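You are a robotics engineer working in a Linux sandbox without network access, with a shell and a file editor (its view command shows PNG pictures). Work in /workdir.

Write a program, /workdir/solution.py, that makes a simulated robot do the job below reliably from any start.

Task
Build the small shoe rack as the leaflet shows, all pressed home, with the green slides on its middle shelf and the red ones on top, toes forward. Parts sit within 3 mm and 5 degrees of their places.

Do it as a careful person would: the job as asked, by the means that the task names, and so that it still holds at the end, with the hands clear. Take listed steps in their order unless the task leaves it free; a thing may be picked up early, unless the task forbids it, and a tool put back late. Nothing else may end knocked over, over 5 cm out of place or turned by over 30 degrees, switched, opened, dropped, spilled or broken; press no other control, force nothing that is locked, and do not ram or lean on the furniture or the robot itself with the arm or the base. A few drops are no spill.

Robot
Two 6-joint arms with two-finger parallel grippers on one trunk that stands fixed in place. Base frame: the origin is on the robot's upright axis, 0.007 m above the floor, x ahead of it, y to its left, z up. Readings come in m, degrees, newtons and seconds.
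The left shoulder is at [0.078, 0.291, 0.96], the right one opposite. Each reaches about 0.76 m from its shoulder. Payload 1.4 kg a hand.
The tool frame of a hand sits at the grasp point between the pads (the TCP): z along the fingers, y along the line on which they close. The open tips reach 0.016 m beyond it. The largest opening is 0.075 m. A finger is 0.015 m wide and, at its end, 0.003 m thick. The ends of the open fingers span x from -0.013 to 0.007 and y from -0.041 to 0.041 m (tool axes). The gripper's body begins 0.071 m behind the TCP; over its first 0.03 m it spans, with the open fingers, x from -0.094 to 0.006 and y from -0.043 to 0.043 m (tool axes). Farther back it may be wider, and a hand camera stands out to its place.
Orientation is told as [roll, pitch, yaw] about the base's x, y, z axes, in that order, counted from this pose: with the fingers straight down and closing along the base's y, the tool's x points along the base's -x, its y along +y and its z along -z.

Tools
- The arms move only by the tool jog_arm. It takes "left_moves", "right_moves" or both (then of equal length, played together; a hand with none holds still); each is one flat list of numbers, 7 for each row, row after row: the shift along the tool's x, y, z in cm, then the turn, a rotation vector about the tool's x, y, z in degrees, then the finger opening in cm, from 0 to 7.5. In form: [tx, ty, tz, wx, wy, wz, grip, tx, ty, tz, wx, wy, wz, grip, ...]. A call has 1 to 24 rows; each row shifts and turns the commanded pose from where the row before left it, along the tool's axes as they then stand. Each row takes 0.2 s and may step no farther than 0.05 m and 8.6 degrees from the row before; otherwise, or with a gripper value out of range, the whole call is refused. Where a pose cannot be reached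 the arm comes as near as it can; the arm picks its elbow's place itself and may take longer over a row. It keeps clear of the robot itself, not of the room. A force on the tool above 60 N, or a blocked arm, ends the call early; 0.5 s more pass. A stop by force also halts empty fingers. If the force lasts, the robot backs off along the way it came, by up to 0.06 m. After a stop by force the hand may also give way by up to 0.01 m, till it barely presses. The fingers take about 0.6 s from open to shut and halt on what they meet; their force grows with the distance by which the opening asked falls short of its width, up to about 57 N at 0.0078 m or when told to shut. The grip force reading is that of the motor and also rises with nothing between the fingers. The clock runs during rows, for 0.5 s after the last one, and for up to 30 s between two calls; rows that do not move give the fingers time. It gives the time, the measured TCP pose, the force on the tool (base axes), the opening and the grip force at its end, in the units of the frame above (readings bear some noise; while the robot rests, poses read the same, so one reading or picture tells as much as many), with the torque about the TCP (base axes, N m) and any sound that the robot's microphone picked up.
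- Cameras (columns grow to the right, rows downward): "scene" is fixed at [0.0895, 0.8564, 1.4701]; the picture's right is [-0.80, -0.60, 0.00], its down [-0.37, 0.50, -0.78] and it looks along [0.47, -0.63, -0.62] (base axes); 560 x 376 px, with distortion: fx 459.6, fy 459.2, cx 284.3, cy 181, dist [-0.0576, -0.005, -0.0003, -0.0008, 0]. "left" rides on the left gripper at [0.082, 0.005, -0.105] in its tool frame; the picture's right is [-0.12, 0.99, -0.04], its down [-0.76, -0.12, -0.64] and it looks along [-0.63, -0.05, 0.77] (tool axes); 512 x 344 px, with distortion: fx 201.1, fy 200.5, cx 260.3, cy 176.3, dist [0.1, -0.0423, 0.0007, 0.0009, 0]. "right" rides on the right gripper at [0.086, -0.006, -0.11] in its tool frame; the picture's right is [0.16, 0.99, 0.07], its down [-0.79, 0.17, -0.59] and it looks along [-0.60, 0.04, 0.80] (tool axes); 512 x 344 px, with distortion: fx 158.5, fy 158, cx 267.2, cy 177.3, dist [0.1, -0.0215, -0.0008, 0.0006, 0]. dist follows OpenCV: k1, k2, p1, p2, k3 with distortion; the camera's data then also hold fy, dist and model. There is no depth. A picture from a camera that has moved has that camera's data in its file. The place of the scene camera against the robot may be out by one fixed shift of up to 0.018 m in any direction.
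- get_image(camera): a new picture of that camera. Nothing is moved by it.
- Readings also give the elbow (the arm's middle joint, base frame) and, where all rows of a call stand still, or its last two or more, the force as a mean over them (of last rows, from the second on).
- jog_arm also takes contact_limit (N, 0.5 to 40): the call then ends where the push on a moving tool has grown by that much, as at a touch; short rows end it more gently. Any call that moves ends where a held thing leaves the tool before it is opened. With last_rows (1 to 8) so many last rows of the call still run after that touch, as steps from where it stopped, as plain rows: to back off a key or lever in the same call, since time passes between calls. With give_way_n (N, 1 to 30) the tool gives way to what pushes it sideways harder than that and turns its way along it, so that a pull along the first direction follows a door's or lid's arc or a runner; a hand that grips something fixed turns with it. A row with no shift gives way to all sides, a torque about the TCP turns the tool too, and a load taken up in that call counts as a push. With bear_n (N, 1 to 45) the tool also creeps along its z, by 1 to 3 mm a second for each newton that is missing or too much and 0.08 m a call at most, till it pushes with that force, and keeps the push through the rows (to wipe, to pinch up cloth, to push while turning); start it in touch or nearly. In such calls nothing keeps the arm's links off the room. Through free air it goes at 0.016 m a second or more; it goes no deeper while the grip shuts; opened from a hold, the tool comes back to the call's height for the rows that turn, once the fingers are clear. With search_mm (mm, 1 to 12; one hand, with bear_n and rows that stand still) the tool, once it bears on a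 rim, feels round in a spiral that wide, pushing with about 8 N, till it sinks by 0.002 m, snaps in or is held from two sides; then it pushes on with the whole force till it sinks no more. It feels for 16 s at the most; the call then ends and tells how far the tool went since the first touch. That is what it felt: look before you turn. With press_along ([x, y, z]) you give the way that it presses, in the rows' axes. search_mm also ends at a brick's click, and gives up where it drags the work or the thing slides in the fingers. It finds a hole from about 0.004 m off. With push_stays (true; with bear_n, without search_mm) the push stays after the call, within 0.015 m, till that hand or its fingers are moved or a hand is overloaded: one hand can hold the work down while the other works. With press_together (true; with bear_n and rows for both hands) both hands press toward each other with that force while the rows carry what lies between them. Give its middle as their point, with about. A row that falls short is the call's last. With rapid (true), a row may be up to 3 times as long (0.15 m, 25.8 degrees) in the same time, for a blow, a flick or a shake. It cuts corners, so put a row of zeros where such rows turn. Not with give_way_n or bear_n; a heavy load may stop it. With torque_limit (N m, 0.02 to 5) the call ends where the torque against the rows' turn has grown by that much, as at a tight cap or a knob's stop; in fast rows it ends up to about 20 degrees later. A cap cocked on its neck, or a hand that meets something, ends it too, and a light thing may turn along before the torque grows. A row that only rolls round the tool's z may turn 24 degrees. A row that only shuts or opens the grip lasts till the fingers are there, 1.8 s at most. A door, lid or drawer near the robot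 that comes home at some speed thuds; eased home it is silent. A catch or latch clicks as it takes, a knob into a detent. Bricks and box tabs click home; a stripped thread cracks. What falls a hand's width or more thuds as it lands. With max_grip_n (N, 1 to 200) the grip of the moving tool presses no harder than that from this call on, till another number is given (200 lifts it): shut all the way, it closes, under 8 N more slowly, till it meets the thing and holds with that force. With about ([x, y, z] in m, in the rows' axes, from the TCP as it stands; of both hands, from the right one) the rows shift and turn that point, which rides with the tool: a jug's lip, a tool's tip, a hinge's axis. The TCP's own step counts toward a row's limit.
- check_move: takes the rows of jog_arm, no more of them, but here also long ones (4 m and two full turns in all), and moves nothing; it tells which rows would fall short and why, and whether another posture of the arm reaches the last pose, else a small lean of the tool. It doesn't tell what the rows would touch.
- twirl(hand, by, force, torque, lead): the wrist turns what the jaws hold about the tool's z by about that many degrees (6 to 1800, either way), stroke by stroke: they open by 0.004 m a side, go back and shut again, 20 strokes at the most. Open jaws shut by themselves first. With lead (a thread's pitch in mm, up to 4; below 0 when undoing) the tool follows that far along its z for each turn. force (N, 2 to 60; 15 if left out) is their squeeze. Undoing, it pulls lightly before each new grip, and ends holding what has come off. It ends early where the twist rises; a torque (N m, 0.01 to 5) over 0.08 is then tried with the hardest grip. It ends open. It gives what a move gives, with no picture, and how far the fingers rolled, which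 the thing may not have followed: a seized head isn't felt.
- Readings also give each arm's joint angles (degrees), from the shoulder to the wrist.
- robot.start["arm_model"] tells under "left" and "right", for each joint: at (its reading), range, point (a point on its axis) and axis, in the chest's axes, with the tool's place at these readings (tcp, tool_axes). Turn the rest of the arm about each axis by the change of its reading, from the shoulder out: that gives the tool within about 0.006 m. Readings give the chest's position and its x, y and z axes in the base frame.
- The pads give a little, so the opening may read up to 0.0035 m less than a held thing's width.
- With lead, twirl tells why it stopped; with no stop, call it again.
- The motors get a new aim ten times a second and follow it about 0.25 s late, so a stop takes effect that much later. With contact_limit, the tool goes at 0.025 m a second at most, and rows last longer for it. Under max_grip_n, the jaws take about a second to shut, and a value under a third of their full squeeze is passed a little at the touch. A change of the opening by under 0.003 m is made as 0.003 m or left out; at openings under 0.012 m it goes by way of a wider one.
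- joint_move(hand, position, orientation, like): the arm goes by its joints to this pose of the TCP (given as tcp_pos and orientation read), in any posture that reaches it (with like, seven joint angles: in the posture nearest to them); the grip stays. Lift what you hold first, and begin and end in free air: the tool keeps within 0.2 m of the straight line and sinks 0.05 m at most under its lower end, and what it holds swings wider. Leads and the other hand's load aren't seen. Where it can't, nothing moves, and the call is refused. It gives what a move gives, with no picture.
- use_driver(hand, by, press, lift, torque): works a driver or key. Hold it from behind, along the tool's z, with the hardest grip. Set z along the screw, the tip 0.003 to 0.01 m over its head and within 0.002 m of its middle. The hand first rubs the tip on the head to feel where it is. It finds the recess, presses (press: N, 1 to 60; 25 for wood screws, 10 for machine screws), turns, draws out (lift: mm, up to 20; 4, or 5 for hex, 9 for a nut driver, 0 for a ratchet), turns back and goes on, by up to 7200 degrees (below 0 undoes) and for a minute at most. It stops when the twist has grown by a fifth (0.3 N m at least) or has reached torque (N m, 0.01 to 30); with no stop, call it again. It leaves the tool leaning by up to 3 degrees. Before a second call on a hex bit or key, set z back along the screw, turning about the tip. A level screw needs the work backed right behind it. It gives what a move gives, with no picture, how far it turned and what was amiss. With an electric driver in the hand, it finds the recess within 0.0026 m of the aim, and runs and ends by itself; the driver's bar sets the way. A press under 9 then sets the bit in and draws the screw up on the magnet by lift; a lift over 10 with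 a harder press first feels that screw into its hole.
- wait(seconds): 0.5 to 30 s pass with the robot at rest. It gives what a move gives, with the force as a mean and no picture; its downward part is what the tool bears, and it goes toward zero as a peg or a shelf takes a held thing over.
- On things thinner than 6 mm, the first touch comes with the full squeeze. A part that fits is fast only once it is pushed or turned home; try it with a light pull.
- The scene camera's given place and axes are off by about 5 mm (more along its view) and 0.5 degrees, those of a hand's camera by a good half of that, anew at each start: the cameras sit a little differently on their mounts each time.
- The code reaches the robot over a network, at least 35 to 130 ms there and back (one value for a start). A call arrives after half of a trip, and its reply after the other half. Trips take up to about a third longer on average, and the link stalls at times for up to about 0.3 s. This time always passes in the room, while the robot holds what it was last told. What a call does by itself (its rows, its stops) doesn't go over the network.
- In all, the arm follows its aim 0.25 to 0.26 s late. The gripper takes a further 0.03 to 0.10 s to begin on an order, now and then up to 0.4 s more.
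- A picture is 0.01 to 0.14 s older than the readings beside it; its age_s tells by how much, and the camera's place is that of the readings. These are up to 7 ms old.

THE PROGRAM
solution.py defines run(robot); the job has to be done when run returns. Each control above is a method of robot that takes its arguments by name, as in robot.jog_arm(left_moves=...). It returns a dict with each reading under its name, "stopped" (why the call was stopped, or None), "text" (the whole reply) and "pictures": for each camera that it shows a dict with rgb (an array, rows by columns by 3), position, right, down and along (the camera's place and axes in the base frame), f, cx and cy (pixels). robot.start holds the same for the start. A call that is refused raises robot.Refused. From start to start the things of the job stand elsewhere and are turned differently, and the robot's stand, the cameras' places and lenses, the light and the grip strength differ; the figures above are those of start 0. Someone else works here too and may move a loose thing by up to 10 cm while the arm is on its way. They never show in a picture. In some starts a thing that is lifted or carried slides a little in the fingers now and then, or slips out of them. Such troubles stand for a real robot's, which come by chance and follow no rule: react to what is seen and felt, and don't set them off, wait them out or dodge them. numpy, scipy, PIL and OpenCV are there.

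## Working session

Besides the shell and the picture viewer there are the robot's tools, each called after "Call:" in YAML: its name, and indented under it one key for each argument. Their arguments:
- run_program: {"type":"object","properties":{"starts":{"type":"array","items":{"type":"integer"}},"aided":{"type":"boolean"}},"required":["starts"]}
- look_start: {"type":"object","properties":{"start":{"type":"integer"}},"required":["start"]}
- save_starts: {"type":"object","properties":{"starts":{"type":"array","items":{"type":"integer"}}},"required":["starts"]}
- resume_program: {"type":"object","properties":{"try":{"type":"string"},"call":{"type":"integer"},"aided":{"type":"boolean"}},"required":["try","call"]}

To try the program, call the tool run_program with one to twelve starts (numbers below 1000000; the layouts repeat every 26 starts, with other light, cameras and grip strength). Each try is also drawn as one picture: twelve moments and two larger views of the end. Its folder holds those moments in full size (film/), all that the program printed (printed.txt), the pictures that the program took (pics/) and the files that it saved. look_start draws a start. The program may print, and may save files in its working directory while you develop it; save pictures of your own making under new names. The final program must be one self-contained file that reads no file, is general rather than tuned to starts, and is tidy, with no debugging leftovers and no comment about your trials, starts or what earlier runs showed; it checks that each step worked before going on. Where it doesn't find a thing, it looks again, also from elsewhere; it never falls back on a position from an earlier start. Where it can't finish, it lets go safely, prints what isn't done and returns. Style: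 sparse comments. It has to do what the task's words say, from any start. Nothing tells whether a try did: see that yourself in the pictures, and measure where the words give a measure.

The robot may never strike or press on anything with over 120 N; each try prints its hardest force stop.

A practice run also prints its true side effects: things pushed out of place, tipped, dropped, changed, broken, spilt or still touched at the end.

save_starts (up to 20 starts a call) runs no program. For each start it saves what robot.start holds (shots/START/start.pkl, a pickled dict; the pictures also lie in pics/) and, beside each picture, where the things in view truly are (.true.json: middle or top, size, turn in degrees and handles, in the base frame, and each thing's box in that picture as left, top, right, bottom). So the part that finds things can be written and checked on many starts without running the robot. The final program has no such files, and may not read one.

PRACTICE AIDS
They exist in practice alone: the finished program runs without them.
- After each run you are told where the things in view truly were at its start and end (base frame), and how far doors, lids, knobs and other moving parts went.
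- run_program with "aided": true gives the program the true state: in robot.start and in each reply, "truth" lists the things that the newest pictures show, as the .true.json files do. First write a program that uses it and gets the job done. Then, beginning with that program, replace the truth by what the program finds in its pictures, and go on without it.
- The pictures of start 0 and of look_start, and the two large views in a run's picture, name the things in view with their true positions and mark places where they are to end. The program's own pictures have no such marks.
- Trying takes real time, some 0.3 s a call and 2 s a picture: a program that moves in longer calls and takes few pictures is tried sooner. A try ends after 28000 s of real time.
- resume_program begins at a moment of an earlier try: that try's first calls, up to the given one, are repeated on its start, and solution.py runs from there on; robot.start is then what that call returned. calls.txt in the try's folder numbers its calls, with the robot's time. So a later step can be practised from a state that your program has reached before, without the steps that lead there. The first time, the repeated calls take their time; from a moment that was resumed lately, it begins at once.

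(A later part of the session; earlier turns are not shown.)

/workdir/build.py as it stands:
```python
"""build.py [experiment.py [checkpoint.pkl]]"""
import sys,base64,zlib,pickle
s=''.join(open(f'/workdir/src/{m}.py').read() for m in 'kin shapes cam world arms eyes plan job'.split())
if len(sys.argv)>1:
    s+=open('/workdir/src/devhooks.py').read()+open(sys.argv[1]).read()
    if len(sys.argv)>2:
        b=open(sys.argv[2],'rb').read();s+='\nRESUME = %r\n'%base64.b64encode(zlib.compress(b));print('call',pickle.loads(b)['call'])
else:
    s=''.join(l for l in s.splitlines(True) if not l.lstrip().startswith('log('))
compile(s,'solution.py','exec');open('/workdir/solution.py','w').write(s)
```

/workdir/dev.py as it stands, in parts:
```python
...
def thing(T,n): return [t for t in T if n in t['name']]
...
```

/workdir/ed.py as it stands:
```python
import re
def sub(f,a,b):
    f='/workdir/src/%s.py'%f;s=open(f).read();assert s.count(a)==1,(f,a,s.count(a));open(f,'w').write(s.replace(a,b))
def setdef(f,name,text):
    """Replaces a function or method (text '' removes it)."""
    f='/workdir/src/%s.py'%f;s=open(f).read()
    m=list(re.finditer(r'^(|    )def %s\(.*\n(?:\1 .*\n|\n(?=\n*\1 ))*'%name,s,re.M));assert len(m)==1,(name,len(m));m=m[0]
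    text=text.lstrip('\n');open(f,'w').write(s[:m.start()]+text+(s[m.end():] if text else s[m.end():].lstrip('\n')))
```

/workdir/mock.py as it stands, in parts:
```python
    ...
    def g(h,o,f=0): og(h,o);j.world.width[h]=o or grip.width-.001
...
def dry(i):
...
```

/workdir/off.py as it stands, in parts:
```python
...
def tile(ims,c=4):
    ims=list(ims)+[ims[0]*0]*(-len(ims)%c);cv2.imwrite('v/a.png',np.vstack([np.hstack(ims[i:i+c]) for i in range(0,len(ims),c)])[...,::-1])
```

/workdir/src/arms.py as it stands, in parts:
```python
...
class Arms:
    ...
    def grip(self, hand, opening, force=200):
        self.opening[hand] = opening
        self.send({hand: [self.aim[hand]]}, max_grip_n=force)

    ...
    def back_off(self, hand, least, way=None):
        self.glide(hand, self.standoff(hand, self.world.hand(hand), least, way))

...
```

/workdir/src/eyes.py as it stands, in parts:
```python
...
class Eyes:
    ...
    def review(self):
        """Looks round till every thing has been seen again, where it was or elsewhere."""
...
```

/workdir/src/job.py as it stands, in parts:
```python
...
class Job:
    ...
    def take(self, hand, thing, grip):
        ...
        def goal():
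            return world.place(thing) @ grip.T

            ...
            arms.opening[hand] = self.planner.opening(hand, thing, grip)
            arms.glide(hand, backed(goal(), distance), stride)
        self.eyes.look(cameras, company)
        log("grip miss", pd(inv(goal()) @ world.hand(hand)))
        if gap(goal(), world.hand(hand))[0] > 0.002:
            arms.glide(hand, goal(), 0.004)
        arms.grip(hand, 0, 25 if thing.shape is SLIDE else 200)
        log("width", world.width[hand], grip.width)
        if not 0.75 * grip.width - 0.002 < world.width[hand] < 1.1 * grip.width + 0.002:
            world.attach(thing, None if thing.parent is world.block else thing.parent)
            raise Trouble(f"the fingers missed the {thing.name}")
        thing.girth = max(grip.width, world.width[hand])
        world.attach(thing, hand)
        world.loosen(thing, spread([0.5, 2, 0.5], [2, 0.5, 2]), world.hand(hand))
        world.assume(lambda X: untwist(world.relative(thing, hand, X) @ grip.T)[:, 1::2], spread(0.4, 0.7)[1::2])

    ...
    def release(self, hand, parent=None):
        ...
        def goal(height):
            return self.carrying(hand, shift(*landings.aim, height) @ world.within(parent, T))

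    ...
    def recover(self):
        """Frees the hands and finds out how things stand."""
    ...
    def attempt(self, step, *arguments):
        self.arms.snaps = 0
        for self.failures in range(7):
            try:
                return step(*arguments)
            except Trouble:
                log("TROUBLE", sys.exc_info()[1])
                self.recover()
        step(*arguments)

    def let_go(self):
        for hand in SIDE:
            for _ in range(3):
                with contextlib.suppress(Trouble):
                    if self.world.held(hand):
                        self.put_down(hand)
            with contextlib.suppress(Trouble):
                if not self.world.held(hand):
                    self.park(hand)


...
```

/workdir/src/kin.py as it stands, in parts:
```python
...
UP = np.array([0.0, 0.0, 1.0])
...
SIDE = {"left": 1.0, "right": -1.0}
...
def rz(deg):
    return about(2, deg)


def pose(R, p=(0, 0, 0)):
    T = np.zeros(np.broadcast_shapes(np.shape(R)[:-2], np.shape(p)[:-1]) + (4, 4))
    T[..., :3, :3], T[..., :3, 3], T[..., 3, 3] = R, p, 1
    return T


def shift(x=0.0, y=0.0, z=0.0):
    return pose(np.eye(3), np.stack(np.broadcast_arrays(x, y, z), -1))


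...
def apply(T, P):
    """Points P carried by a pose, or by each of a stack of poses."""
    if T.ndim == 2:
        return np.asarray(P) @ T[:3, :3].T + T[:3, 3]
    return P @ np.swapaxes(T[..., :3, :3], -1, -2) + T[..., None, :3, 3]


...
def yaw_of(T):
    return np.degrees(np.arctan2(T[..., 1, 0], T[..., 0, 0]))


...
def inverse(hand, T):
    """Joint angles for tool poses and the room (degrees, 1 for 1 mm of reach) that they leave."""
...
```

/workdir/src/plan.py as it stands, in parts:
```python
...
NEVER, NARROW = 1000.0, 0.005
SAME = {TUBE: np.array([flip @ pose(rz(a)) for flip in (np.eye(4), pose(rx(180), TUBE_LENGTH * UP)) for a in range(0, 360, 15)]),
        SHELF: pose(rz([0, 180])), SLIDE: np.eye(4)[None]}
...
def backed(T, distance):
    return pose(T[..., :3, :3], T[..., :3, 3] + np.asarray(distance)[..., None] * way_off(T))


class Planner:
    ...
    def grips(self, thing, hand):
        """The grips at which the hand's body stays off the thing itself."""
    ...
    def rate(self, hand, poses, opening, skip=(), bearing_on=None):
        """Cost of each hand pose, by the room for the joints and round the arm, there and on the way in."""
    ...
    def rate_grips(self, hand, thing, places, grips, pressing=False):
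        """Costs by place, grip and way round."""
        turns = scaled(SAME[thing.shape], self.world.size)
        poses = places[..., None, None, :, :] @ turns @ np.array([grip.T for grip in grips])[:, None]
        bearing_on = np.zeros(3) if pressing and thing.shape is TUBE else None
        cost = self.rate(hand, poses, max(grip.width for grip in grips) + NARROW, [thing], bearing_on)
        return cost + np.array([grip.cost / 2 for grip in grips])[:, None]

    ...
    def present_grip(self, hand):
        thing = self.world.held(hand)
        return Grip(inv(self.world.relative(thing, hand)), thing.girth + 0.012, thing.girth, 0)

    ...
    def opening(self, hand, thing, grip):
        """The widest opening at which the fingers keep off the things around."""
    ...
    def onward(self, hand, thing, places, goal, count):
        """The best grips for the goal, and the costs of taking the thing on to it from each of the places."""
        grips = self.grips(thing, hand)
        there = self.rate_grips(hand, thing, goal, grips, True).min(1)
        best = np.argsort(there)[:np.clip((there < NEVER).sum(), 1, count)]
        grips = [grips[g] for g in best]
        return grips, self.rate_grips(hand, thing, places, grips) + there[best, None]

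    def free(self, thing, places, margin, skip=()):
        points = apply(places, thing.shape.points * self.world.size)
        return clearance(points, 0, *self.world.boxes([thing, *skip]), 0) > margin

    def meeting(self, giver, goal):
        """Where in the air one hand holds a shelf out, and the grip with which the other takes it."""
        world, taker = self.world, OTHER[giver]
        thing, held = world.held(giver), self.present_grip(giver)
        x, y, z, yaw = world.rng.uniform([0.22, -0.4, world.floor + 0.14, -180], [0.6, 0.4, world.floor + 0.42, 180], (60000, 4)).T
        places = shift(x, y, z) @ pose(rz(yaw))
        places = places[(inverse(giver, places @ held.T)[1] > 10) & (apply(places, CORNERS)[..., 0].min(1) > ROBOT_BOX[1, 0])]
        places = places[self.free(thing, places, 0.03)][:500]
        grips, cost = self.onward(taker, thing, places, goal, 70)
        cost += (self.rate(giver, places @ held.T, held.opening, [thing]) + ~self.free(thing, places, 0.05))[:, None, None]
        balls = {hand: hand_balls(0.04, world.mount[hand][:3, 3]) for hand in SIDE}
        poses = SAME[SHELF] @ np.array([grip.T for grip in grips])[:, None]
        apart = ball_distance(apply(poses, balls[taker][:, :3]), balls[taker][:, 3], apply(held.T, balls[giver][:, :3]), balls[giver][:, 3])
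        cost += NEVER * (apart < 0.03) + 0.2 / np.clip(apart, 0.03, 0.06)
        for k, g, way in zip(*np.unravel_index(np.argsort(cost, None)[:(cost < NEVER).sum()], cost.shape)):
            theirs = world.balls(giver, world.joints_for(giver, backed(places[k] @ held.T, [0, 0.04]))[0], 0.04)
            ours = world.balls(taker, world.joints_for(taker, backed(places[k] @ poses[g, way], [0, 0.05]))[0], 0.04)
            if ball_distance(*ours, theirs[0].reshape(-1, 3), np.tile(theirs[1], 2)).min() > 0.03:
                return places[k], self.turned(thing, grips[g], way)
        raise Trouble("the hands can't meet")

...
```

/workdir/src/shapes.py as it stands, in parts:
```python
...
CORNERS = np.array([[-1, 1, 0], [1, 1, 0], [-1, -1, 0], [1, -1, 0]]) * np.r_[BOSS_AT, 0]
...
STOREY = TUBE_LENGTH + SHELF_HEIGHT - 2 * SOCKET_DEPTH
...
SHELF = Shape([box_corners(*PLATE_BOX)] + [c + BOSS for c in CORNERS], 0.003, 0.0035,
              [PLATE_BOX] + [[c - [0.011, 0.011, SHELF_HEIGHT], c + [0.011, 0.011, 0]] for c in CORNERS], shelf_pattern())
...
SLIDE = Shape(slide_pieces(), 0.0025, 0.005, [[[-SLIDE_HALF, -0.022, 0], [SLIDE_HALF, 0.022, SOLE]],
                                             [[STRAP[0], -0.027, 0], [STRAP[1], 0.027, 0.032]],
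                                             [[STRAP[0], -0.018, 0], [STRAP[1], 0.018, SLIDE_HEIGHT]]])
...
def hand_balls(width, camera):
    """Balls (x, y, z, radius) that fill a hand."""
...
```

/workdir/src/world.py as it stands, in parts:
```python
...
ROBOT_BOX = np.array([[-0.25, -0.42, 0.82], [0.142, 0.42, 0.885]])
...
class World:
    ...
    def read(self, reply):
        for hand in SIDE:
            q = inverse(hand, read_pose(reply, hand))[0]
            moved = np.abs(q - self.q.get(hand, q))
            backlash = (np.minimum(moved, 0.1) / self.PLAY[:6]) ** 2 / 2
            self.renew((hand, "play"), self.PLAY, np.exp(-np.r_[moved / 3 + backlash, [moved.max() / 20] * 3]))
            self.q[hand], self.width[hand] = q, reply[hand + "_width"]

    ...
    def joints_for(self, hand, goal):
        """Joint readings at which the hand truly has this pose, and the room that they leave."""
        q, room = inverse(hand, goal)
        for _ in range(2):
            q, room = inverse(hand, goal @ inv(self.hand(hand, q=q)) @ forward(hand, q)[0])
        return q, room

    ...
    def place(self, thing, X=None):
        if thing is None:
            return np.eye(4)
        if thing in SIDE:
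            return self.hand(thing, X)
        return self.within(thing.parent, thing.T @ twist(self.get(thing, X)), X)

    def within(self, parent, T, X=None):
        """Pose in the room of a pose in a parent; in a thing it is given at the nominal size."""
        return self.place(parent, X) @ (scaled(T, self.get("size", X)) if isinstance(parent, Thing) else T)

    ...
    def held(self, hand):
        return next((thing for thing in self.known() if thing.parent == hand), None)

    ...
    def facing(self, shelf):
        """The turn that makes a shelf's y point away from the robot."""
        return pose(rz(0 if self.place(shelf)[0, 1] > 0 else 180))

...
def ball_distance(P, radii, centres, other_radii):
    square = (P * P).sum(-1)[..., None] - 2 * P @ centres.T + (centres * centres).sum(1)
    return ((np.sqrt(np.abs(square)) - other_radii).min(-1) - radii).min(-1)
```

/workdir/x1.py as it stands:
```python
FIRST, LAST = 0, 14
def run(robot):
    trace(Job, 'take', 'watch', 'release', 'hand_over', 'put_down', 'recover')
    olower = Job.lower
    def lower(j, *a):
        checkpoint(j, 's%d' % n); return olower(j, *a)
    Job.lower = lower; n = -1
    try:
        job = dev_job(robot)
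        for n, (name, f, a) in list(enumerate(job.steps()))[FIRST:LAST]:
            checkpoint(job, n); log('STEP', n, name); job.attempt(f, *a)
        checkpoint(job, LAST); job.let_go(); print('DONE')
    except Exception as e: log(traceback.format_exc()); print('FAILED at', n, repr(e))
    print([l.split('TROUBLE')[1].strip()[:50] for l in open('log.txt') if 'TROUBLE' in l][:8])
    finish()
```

Call:
run_program:
  starts: [28,37,1,5,8,9]
  aided: true

```text
start 28: the program ran to its end; ended at 1600 s after 1100 calls; force stops 0; side effects: kr red1 is still touched; picture: runs/031_start28/film.png
truly, at the start (base frame, m): small blue shelf middle [0.568, -0.034, 0.763], turned -93.0 degrees; small green slide middle [0.398, -0.421, 0.775], turned 7.0 degrees; small green slide middle [0.559, -0.445, 0.775], turned -162.0 degrees; small red slide middle [0.461, 0.385, 0.775], turned -139.0 degrees; small red slide middle [0.592, 0.37, 0.775], turned 12.0 degrees; small cream shelf middle [0.484, 0.224, 0.763], turned 4.0 degrees; small pink shelf middle [0.445, -0.292, 0.758], turned -180.0 degrees; short tube middle [0.421, -0.15, 0.822], turned -12.0 degrees; short tube middle [0.37, -0.15, 0.822], turned 81.0 degrees; short tube middle [0.422, -0.075, 0.822], turned -69.0 degrees; short tube middle [0.37, -0.074, 0.822], turned -57.0 degrees; short tube middle [0.423, 0.0, 0.822], turned -10.0 degrees; short tube middle [0.371, 0.001, 0.822], turned 33.0 degrees; short tube middle [0.424, 0.076, 0.822], turned -135.0 degrees; short tube middle [0.372, 0.076, 0.822], turned -146.0 degrees; tube block middle [0.397, -0.037, 0.761], turned 89.0 degrees
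truly, at the end (base frame, m): small blue shelf middle [0.566, -0.034, 0.763], turned -93.0 degrees; small green slide middle [0.562, -0.094, 0.947], turned 177.0 degrees; small green slide middle [0.57, 0.026, 0.947], turned 177.0 degrees; small red slide middle [0.57, 0.026, 1.087], turned 178.0 degrees; small red slide middle [0.535, -0.1, 1.093], turned -146.0 degrees; small cream shelf middle [0.566, -0.034, 0.904], turned -93.0 degrees; small pink shelf middle [0.566, -0.034, 1.044], turned -93.0 degrees; short tube middle [0.489, -0.178, 0.976], turned -74.0 degrees; short tube middle [0.624, -0.186, 0.976], turned 49.0 degrees; short tube middle [0.507, 0.118, 0.976], turned 3.0 degrees; short tube middle [0.489, -0.178, 0.835], turned -30.0 degrees; short tube middle [0.642, 0.11, 0.976], turned 2.0 degrees; short tube middle [0.625, -0.186, 0.835], turned -30.0 degrees; short tube middle [0.642, 0.111, 0.835], turned -31.0 degrees; short tube middle [0.506, 0.118, 0.835], turned -74.0 degrees; rack board middle [0.51, -0.031, 0.742], turned -93.0 degrees
FAILED at 13 Trouble('the fingers missed the red slide')
['the fingers missed the green slide', 'the fingers missed the green slide', 'the fingers missed the green slide', 'the fingers missed the green slide', 'the fingers missed the red slide', 'the fingers missed the red slide', 'the fingers missed the red slide', 'the fingers missed the red slide']
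t 1600 cpu 233 calls 1100

start 37: the program ran to its end; ended at 952 s after 732 calls; force stops 0; side effects: none; picture: runs/031_start37/film.png
truly, at the start (base frame, m): small blue shelf middle [0.473, 0.004, 0.766], turned -92.0 degrees; small green slide middle [0.37, 0.43, 0.776], turned -173.0 degrees; small green slide middle [0.514, 0.412, 0.776], turned 6.0 degrees; small red slide middle [0.286, -0.363, 0.776], turned -8.0 degrees; small red slide middle [0.52, -0.381, 0.776], turned 3.0 degrees; small cream shelf middle [0.429, 0.285, 0.766], turned 175.0 degrees; small pink shelf middle [0.378, -0.234, 0.766], turned 180.0 degrees; short tube middle [0.298, -0.066, 0.82], turned -98.0 degrees; short tube middle [0.252, -0.054, 0.82], turned 123.0 degrees; short tube middle [0.315, 0.001, 0.82], turned 134.0 degrees; short tube middle [0.269, 0.013, 0.82], turned -48.0 degrees; short tube middle [0.332, 0.068, 0.82], turned 84.0 degrees; short tube middle [0.286, 0.08, 0.82], turned 126.0 degrees; short tube middle [0.349, 0.135, 0.82], turned -159.0 degrees; short tube middle [0.303, 0.147, 0.82], turned 28.0 degrees; tube block middle [0.301, 0.04, 0.764], turned 76.0 degrees
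truly, at the end (base frame, m): small blue shelf middle [0.479, 0.004, 0.766], turned -90.0 degrees; small green slide middle [0.479, 0.059, 0.934], turned 180.0 degrees; small green slide middle [0.48, -0.052, 0.934], turned 180.0 degrees; small red slide middle [0.48, -0.051, 1.063], turned -180.0 degrees; small red slide middle [0.479, 0.061, 1.063], turned 180.0 degrees; small cream shelf middle [0.479, 0.004, 0.895], turned 90.0 degrees; small pink shelf middle [0.479, 0.004, 1.023], turned -91.0 degrees; short tube middle [0.418, 0.141, 0.96], turned 12.0 degrees; short tube middle [0.416, -0.132, 0.96], turned 47.0 degrees; short tube middle [0.54, -0.133, 0.96], turned 103.0 degrees; short tube middle [0.416, -0.132, 0.832], turned -80.0 degrees; short tube middle [0.418, 0.141, 0.832], turned 50.0 degrees; short tube middle [0.542, 0.14, 0.96], turned -130.0 degrees; short tube middle [0.54, -0.132, 0.832], turned -176.0 degrees; short tube middle [0.542, 0.14, 0.832], turned 115.0 degrees; tube block middle [0.303, 0.041, 0.764], turned 76.0 degrees
DONE
[]
t 952 cpu 131 calls 732

start 1: the program ran to its end; ended at 634 s after 453 calls; force stops 0; side effects: kr green1 is still touched; picture: runs/031_start1/film.png
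truly, at the start (base frame, m): small blue shelf middle [0.575, 0.02, 0.762], turned -112.0 degrees; small green slide middle [0.519, 0.422, 0.772], turned 8.0 degrees; small green slide middle [0.567, -0.358, 0.772], turned 155.0 degrees; small red slide middle [0.7, 0.388, 0.772], turned 173.0 degrees; small red slide middle [0.41, -0.319, 0.772], turned 16.0 degrees; small cream shelf middle [0.579, 0.269, 0.762], turned -9.0 degrees; small pink shelf middle [0.532, -0.217, 0.762], turned -18.0 degrees; short tube middle [0.467, 0.157, 0.815], turned -175.0 degrees; short tube middle [0.51, 0.14, 0.815], turned 137.0 degrees; short tube middle [0.442, 0.094, 0.815], turned 102.0 degrees; short tube middle [0.485, 0.077, 0.815], turned 43.0 degrees; short tube middle [0.417, 0.031, 0.815], turned 92.0 degrees; short tube middle [0.46, 0.014, 0.815], turned 175.0 degrees; short tube middle [0.392, -0.032, 0.815], turned 71.0 degrees; short tube middle [0.435, -0.049, 0.815], turned 85.0 degrees; tube block middle [0.451, 0.054, 0.76], turned -112.0 degrees
truly, at the end (base frame, m): small blue shelf middle [0.579, 0.022, 0.762], turned -113.0 degrees; small green slide middle [0.597, 0.432, 0.772], turned 7.0 degrees; small green slide middle [0.456, -0.176, 0.803], turned 150.0 degrees; small red slide middle [0.7, 0.387, 0.772], turned 173.0 degrees; small red slide middle [0.41, -0.319, 0.772], turned 16.0 degrees; small cream shelf middle [0.579, 0.022, 0.888], turned -114.0 degrees; small pink shelf middle [0.536, -0.219, 0.762], turned -19.0 degrees; short tube middle [0.687, 0.119, 0.826], turned -133.0 degrees; short tube middle [0.576, 0.168, 0.826], turned -179.0 degrees; short tube middle [0.581, -0.125, 0.826], turned 84.0 degrees; short tube middle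 [0.486, 0.077, 0.815], turned 43.0 degrees; short tube middle [0.47, -0.076, 0.826], turned 106.0 degrees; short tube middle [0.461, 0.014, 0.815], turned 175.0 degrees; short tube middle [0.392, -0.031, 0.815], turned 70.0 degrees; short tube middle [0.435, -0.048, 0.815], turned 85.0 degrees; tube block middle [0.452, 0.054, 0.76], turned -112.0 degrees
FAILED at 5 Trouble('the fingers missed the green slide')
['the fingers missed the green slide', 'the fingers missed the green slide', 'the fingers missed the green slide', 'the fingers missed the green slide', 'the fingers missed the green slide', 'the fingers missed the green slide', 'the fingers missed the green slide']
t 634 cpu 99 calls 453

start 5: the program ran to its end; ended at 1074 s after 816 calls; force stops 0; side effects: none; picture: runs/031_start5/film.png
truly, at the start (base frame, m): small blue shelf middle [0.532, -0.069, 0.764], turned -99.0 degrees; small green slide middle [0.44, -0.453, 0.774], turned 144.0 degrees; small green slide middle [0.631, 0.295, 0.774], turned -22.0 degrees; small red slide middle [0.293, -0.4, 0.774], turned 167.0 degrees; small red slide middle [0.484, 0.34, 0.774], turned 159.0 degrees; small cream shelf middle [0.478, 0.205, 0.759], turned -13.0 degrees; small pink shelf middle [0.408, -0.297, 0.764], turned -15.0 degrees; short tube middle [0.356, -0.139, 0.818], turned -152.0 degrees; short tube middle [0.31, -0.126, 0.818], turned 9.0 degrees; short tube middle [0.375, -0.072, 0.818], turned -153.0 degrees; short tube middle [0.329, -0.059, 0.818], turned 166.0 degrees; short tube middle [0.393, -0.005, 0.818], turned 10.0 degrees; short tube middle [0.347, 0.008, 0.818], turned -73.0 degrees; short tube middle [0.411, 0.062, 0.818], turned -91.0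 degrees; short tube middle [0.365, 0.075, 0.818], turned 107.0 degrees; tube block middle [0.361, -0.032, 0.762], turned 75.0 degrees
truly, at the end (base frame, m): small blue shelf middle [0.537, -0.07, 0.764], turned -101.0 degrees; small green slide middle [0.546, -0.015, 0.933], turned 169.0 degrees; small green slide middle [0.528, -0.124, 0.933], turned 169.0 degrees; small red slide middle [0.526, -0.124, 1.062], turned 170.0 degrees; small red slide middle [0.547, -0.017, 1.062], turned 170.0 degrees; small cream shelf middle [0.537, -0.07, 0.893], turned -101.0 degrees; small pink shelf middle [0.537, -0.07, 1.022], turned 79.0 degrees; short tube middle [0.501, 0.076, 0.959], turned -118.0 degrees; short tube middle [0.45, -0.193, 0.959], turned -76.0 degrees; short tube middle [0.573, -0.216, 0.959], turned 151.0 degrees; short tube middle [0.451, -0.193, 0.83], turned 125.0 degrees; short tube middle [0.501, 0.076, 0.83], turned 29.0 degrees; short tube middle [0.624, 0.053, 0.959], turned -53.0 degrees; short tube middle [0.573, -0.216, 0.83], turned -176.0 degrees; short tube middle [0.623, 0.053, 0.83], turned 156.0 degrees; tube block middle [0.364, -0.032, 0.762], turned 74.0 degrees
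DONE
[]
t 1074 cpu 132 calls 816

start 8: the program ran to its end; ended at 836 s after 658 calls; force stops 0; side effects: none; picture: runs/031_start8/film.png
truly, at the start (base frame, m): small blue shelf middle [0.487, -0.008, 0.773], turned -110.0 degrees; small green slide middle [0.414, -0.359, 0.783], turned 169.0 degrees; small green slide middle [0.63, 0.378, 0.783], turned -152.0 degrees; small red slide middle [0.276, -0.337, 0.783], turned 143.0 degrees; small red slide middle [0.442, 0.423, 0.783], turned 172.0 degrees; small cream shelf middle [0.393, -0.234, 0.773], turned -14.0 degrees; small pink shelf middle [0.473, 0.272, 0.773], turned 166.0 degrees; short tube middle [0.344, -0.04, 0.825], turned 144.0 degrees; short tube middle [0.299, -0.03, 0.825], turned -85.0 degrees; short tube middle [0.358, 0.025, 0.825], turned 127.0 degrees; short tube middle [0.313, 0.035, 0.825], turned -105.0 degrees; short tube middle [0.372, 0.091, 0.825], turned 32.0 degrees; short tube middle [0.327, 0.1, 0.825], turned 140.0 degrees; short tube middle [0.386, 0.156, 0.825], turned 168.0 degrees; short tube middle [0.341, 0.166, 0.825], turned 29.0 degrees; tube block middle [0.342, 0.063, 0.771], turned 78.0 degrees
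truly, at the end (base frame, m): small blue shelf middle [0.487, -0.005, 0.773], turned -110.0 degrees; small green slide middle [0.47, -0.056, 0.936], turned 160.0 degrees; small green slide middle [0.505, 0.045, 0.936], turned 159.0 degrees; small red slide middle [0.468, -0.055, 1.06], turned 159.0 degrees; small red slide middle [0.507, 0.045, 1.06], turned 160.0 degrees; small cream shelf middle [0.487, -0.005, 0.897], turned 70.0 degrees; small pink shelf middle [0.487, -0.005, 1.022], turned 70.0 degrees; short tube middle [0.589, 0.098, 0.837], turned -86.0 degrees; short tube middle [0.386, -0.108, 0.837], turned -97.0 degrees; short tube middle [0.498, -0.149, 0.837], turned 88.0 degrees; short tube middle [0.476, 0.139, 0.837], turned -171.0 degrees; short tube middle [0.498, -0.149, 0.961], turned -6.0 degrees; short tube middle [0.589, 0.097, 0.961], turned -138.0 degrees; short tube middle [0.385, -0.107, 0.961], turned 176.0 degrees; short tube middle [0.477, 0.139, 0.961], turned 96.0 degrees
DONE
[]
t 836 cpu 109 calls 658

start 9: the program ran to its end; ended at 1008 s after 731 calls; force stops 0; side effects: none; picture: runs/031_start9/film.png
truly, at the start (base frame, m): small blue shelf middle [0.478, 0.017, 0.761], turned -105.0 degrees; small green slide middle [0.238, -0.347, 0.771], turned 133.0 degrees; small green slide middle [0.383, -0.369, 0.771], turned 161.0 degrees; small red slide middle [0.482, 0.422, 0.771], turned 6.0 degrees; small red slide middle [0.618, 0.381, 0.771], turned 0.0 degrees; small cream shelf middle [0.374, -0.221, 0.761], turned 164.0 degrees; small pink shelf middle [0.504, 0.277, 0.761], turned 165.0 degrees; short tube middle [0.32, -0.043, 0.817], turned -52.0 degrees; short tube middle [0.274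, -0.027, 0.817], turned 52.0 degrees; short tube middle [0.344, 0.025, 0.817], turned -85.0 degrees; short tube middle [0.298, 0.042, 0.817], turned 17.0 degrees; short tube middle [0.368, 0.094, 0.817], turned 12.0 degrees; short tube middle [0.322, 0.11, 0.817], turned 173.0 degrees; short tube middle [0.392, 0.162, 0.817], turned -160.0 degrees; short tube middle [0.345, 0.178, 0.817], turned 145.0 degrees; tube block middle [0.333, 0.068, 0.759], turned 71.0 degrees
truly, at the end (base frame, m): small blue shelf middle [0.477, 0.017, 0.761], turned -105.0 degrees; small green slide middle [0.462, -0.04, 0.937], turned 164.0 degrees; small green slide middle [0.493, 0.073, 0.937], turned 164.0 degrees; small red slide middle [0.492, 0.073, 1.072], turned 165.0 degrees; small red slide middle [0.463, -0.039, 1.072], turned 165.0 degrees; small cream shelf middle [0.477, 0.017, 0.895], turned -105.0 degrees; small pink shelf middle [0.477, 0.017, 1.03], turned 75.0 degrees; short tube middle [0.577, 0.138, 0.83], turned 87.0 degrees; short tube middle [0.377, -0.103, 0.83], turned 101.0 degrees; short tube middle [0.502, -0.137, 0.83], turned 144.0 degrees; short tube middle [0.452, 0.172, 0.83], turned -9.0 degrees; short tube middle [0.502, -0.137, 0.964], turned -29.0 degrees; short tube middle [0.577, 0.137, 0.964], turned -109.0 degrees; short tube middle [0.377, -0.103, 0.964], turned 144.0 degrees; short tube middle [0.452, 0.172, 0.964], turned -137.0 degrees
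DONE
[]
t 1008 cpu 135 calls 731
```

```bash
cd /workdir; grep -h "width" runs/031_start28/log.txt runs/031_start1/log.txt | awk '$NF>0.04' | tr '\n' ';' | cut -c1-1500; echo; for s in 37 5 8 9 28; do echo == $s; grep "slide off\|landed\|TROUBLE\|ROBOT" runs/031_start$s/log.txt | grep -v "heard: snap'\]" | cut -c1-140; done
```

```text
[  402 #291] width 0.0472 0.06037294962622142;[  455 #330] width 0.0472 0.06036108293478686;[  489 #350] width 0.0396 0.06037085440021551;[  518 #370] width 0.0396 0.060353466578808;[  548 #390] width 0.0396 0.060341542578920056;[  578 #410] width 0.04 0.06034144141273106;[  608 #431] width 0.0468 0.06033312842577337;[ 1045 #750] width 0.0403 0.060387430666407525;[ 1076 #771] width 0.04 0.06037142743797288;[ 1106 #791] width 0.04 0.06036599086989582;[ 1136 #812] width 0.04 0.06036281092386823;[ 1165 #833] width 0.0468 0.06035923135113379;[ 1200 #854] width 0.0461 0.0603564751074356;[ 1255 #889] width 0.041 0.060360770714007105;[ 1287 #910] width 0.0439 0.06036110888529204;[ 1341 #934] width 0.04 0.060364250746051236;[ 1373 #954] width 0.0461 0.060360105894034836;[ 1437 #997] width 0.0389 0.060354830069410566;[ 1469 #1018] width 0.0396 0.06035141358362572;[ 1503 #1039] width 0.0389 0.06034772694347748;[ 1537 #1060] width 0.0389 0.060345282888212476;[ 1571 #1081] width 0.0436 0.06034101504399894;[ 1600 #1100] width 0.0392 0.06033875578481241;[  404 #300] width 0.0359 0.05422171910539945;[  432 #319] width 0.0359 0.05419974972771242;[  460 #338] width 0.0363 0.05419132619145079;[  487 #357] width 0.0363 0.054186582057496366;[  514 #376] width 0.0425 0.054183108234470485;[  546 #396] width 0.0352 0.05418689795233572;[  577 #415] width 0.0352 0.054181926433110573;[  606 #434] width 0.0352 0.054180556874266615;[  634 #453] width 0.0363 0.05418970526331184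;

== 37
[  153 #125] landed beside
[  361 #291] slide off [0.5 0.1 0. ] [-0.04  0.08  0.  ]
[  444 #353] slide off [-1.2 -0.4  0. ] [-0.09 -0.26  0.34]
[  859 #671] slide off [ 0.3 -0.7 -0. ] [-0.06  0.14 -0.1 ]
[  945 #730] slide off [-1.4 -0.7 -0.1] [0.08 0.18 0.68]
== 5
[  400 #301] slide off [-0.6 -0.1 -0.2] [ 0.01  0.09 -0.16]
[  515 #377] slide off [-1.1 -1.  -0. ] [-0.09 -0.02  0.2 ]
[  553 #410] landed beside
[  571 #428] landed beside
[  589 #448] landed beside
[  612 #469] landed beside
[  987 #759] slide off [-0.4  1.4 -0.3] [-0.13 -0.01  0.64]
[ 1066 #814] slide off [-1.6 -0.3 -0. ] [-0.01 -0.46 -0.59]
== 8
[  350 #277] slide off [ 0.8  0.3 -0.5] [ 0.01  0.04 -0.63]
[  393 #310] slide off [-1.2  0.  -0.2] [ 0.02 -0.04  0.28]
[  752 #603] slide off [-1.1  0.1 -0.2] [-0.02  0.08 -0.29]
[  828 #656] slide off [-0.  -0.1 -0.3] [ 0.06  0.19 -0.02]
== 9
[  420 #310] slide off [-0.4 -0.3 -0.1] [-0.06  0.08 -0.49]
[  492 #361] slide off [-0.4  0.9 -0.3] [ 0.08 -0.22 -0.38]
[  892 #666] slide off [-0.5  0.  -0.2] [-0.04  0.06 -0.1 ]
[ 1000 #729] slide off [-1.   0.2  0. ] [ 0.05  0.02 -0.03]
== 28
[  436 #318] slide off [-0.8 -0.2 -0.2] [ 0.01 -0.27  0.02]
[  489 #350] TROUBLE the fingers missed the green slide
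[  518 #370] TROUBLE the fingers missed the green slide
[  548 #390] TROUBLE the fingers missed the green slide
[  578 #410] TROUBLE the fingers missed the green slide
[  638 #455] slide off [ 0.9 -0.1 -0.1] [ 0.02 -0.02  0.46]
[  676 #485] landed beside
[ 1045 #750] TROUBLE the fingers missed the red slide
[ 1076 #771] TROUBLE the fingers missed the red slide
[ 1106 #791] TROUBLE the fingers missed the red slide
[ 1136 #812] TROUBLE the fingers missed the red slide
[ 1235 #878] slide off [-1.1  0.3 -0. ] [0.   0.06 0.94]
[ 1255 #889] TROUBLE the fingers missed the red slide
[ 1341 #934] TROUBLE the fingers missed the red slide
[ 1406 #978] slide off [-1.1 -2.4 -0. ] [ 0.06 -0.19 -0.03]
[ 1406 #978] TROUBLE the red slide lies off its place
[ 1437 #997] TROUBLE the fingers missed the red slide
[ 1469 #1018] TROUBLE the fingers missed the red slide
[ 1503 #1039] TROUBLE the fingers missed the red slide
[ 1537 #1060] TROUBLE the fingers missed the red slide
```

```bash
cd /workdir && python - <<'E'
from ed import *
sub('job',"if not 0.75 * grip.width - 0.002 < world.width[hand]","if not (0.5 if thing.shape is SLIDE else 0.75) * grip.width - 0.002 < world.width[hand]")
E
cat > t20.py <<'E'
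import sys;sys.argv=sys.argv[:1]
exec(open('mock.py').read().split("if __name__")[0])
om=Planner.meeting
def meeting(p,giver,goal):
    w=p.world;th=w.held(giver);g=p.present_grip(giver)
    print(giver,th.name,'at',w.place(th)[:3,3].round(3),yaw_of(w.place(th)).round(),'goal',goal[:3,3].round(3),yaw_of(goal).round(),'grip',g.T[:3,3].round(3),g.T[:3,2].round(2))
    for h in SIDE:
        G=p.grips(th,h);c=p.rate_grips(h,th,goal,G,True).min(1);print(h,(c<NEVER).sum(),[(G[i].T[:3,3].round(2),G[i].T[:3,2].round(1),c[i].round(1)) for i in np.argsort(c)[:3]])
    return om(p,giver,goal)
Planner.meeting=meeting
dry(15)
E
python t20.py
```

```text
right cream shelf at [ 0.495 -0.107  0.811] -2.0 goal [0.54  0.143 0.895] -91.0 grip [-0.    -0.062 -0.   ] [ 0.26 -0.   -0.97]
left 51 [(array([0.  , 0.06, 0.  ]), array([-0.5,  0. , -0.9]), np.float64(1.8)), (array([0.  , 0.06, 0.  ]), array([-0.5,  0. , -0.8]), np.float64(1.8)), (array([0.  , 0.06, 0.  ]), array([-0.5,  0. , -0.9]), np.float64(1.8))]
right 0 [(array([0.  , 0.06, 0.  ]), array([ 0.3,  0. , -1. ]), np.float64(1000.0)), (array([0.  , 0.06, 0.  ]), array([-0.3,  0. , -1. ]), np.float64(1000.0)), (array([0.  , 0.06, 0.  ]), array([ 0.3,  0. , -1. ]), np.float64(1000.0))]
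right cream shelf at [ 0.495 -0.107  0.811] -2.0 goal [0.54  0.143 0.895] -91.0 grip [-0.    -0.062 -0.   ] [ 0.26 -0.   -0.97]
left 51 [(array([0.  , 0.06, 0.  ]), array([-0.5,  0. , -0.9]), np.float64(1.8)), (array([0.  , 0.06, 0.  ]), array([-0.5,  0. , -0.8]), np.float64(1.8)), (array([0.  , 0.06, 0.  ]), array([-0.5,  0. , -0.9]), np.float64(1.8))]
right 0 [(array([0.  , 0.06, 0.  ]), array([ 0.3,  0. , -1. ]), np.float64(1000.0)), (array([0.  , 0.06, 0.  ]), array([-0.3,  0. , -1. ]), np.float64(1000.0)), (array([0.  , 0.06, 0.  ]), array([ 0.3,  0. , -1. ]), np.float64(1000.0))]
15 l41 l29 l18 l11 r14 <the hands can't meet> <the hands can't meet> 111s sim 6s cpu
```

```bash
cd /workdir && cat > t20.py <<'E'
import sys;sys.argv=sys.argv[:1]
exec(open('mock.py').read().split("if __name__")[0])
job=dry(15);self=job.planner;world=job.world;giver='right';taker='left'
goal=world.within(world.shelves[0],world.facing(world.shelves[0])@shift(z=STOREY))
thing, held = world.held(giver), self.present_grip(giver)
x, y, z, yaw = world.rng.uniform([0.22, -0.4, world.floor + 0.14, -180], [0.6, 0.4, world.floor + 0.42, 180], (60000, 4)).T
places = shift(x, y, z) @ pose(rz(yaw))
places = places[(inverse(giver, places @ held.T)[1] > 10) & (apply(places, CORNERS)[..., 0].min(1) > ROBOT_BOX[1, 0])];print(len(places))
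places = places[self.free(thing, places, 0.03)][:2500];print(len(places))
grips, cost = self.onward(taker, thing, places, goal, 70);print((cost<NEVER).sum((0,2)))
print([(g.T[:3,3].round(2).tolist(),g.T[:3,2].round(1).tolist()) for g in grips if abs(g.T[2,1])>.7])
cost += (self.rate(giver, places @ held.T, held.opening, [thing]) + ~self.free(thing, places, 0.05))[:, None, None];print((cost<NEVER).sum((0,2)))
balls = {hand: hand_balls(0.04, world.mount[hand][:3, 3]) for hand in SIDE}
poses = SAME[SHELF] @ np.array([grip.T for grip in grips])[:, None]
apart = ball_distance(apply(poses, balls[taker][:, :3]), balls[taker][:, 3], apply(held.T, balls[giver][:, :3]), balls[giver][:, 3])
cost += NEVER * (apart < 0.03);print((cost<NEVER).sum((0,2)))
D=[]
for k, g, way in zip(*np.unravel_index(np.argsort(cost, None)[:(cost < NEVER).sum()], cost.shape)):
    theirs = world.balls(giver, world.joints_for(giver, backed(places[k] @ held.T, [0, 0.04]))[0], 0.04)
    ours = world.balls(taker, world.joints_for(taker, backed(places[k] @ poses[g, way], [0, 0.05]))[0], 0.04)
    D.append((ball_distance(*ours, theirs[0].reshape(-1, 3), np.tile(theirs[1], 2)).min().round(3),k,g,way,cost[k,g,way].round(1),places[k][:3,3].round(2)))
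print(sorted(D,key=lambda d:-d[0])[:5])
E
python t20.py
```

```text
15 l41 l29 l18 l11 r14 <the hands can't meet> <the hands can't meet> 111s sim 6s cpu
5181
2325
[ 681  761  594  506  852  941  434 1009  374  322  256  149  139  122  118  120  206  130  142  172  169  202  150  245  476  408  550  507  560  627  638  712  736
  811  345  826  431  896  922  972 1015 1059 1114 1161 1201 1232 1271 1291 1362  265  377]
[]
[ 516  583  442  375  653  724  328  775  285  245  189  117  109   95   90   90  153   98  105  128  128  155  113  193  379  322  433  403  448  489  509  559  591
  637  272  662  343  701  737  763  813  838  894  923  964  977 1019 1024 1090  207  300]
[0 0 0 0 0 0 0 0 0 0 0 0 0 0 0 0 0 0 0 0 0 0 0 0 0 0 0 0 0 0 0 0 0 0 0 0 0 0 0 0 0 0 0 0 0 0 0 0 0 0 0]
[]
```

```bash
cd /workdir && python - <<'E'
from ed import *
sub('plan',"cost += NEVER * (apart < 0.03) + 0.2 / np.clip(apart, 0.03, 0.06)","cost += NEVER * (apart < 0.015) + 0.2 / np.clip(apart, 0.015, 0.06)")
sub('plan',"np.tile(theirs[1], 2)).min() > 0.03:","np.tile(theirs[1], 2)).min() > min(0.03, 0.8 * apart[g, way]):")
E
echo "print(apart.max(), apart.round(3).T)" >> t20.py; python mock.py 15
```

```text
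15 l41 l29 l18 l11 r14 l41 | l24 | r14 l24 | l53 (26N) l42 l36 l24 l14 r89 | r24 l44 | l24 l36 | 506s sim 64s cpu
```

```bash
cd /workdir && python - <<'E'
from ed import *
setdef('job','recover','''
    def draw_back(self):
        """Takes the hands out into free air; one that is shut without a proper hold opens first."""
        world, arms = self.world, self.arms
        for hand in SIDE:
            thing = world.held(hand)
            if thing and world.width[hand] < 0.003:
                thing.parent = thing.T = None
            with contextlib.suppress(Trouble):
                if world.held(hand) or arms.opening[hand]:
                    arms.back_off(hand, 0, UP if thing else None)
                else:
                    self.release(hand)
''')
sub('job',"                self.recover()\n","                self.draw_back()\n                self.eyes.review()\n")
sub('job',"    def let_go(self):\n","    def let_go(self):\n        self.draw_back()\n")
E
sed -i "s/'recover')/'draw_back')/" x1.py; sed -i "s/print('FAILED at', n, repr(e))/print('FAILED at', n, repr(e)); job.let_go()/" x1.py; python build.py x1.py
```

```text
(no output)
```

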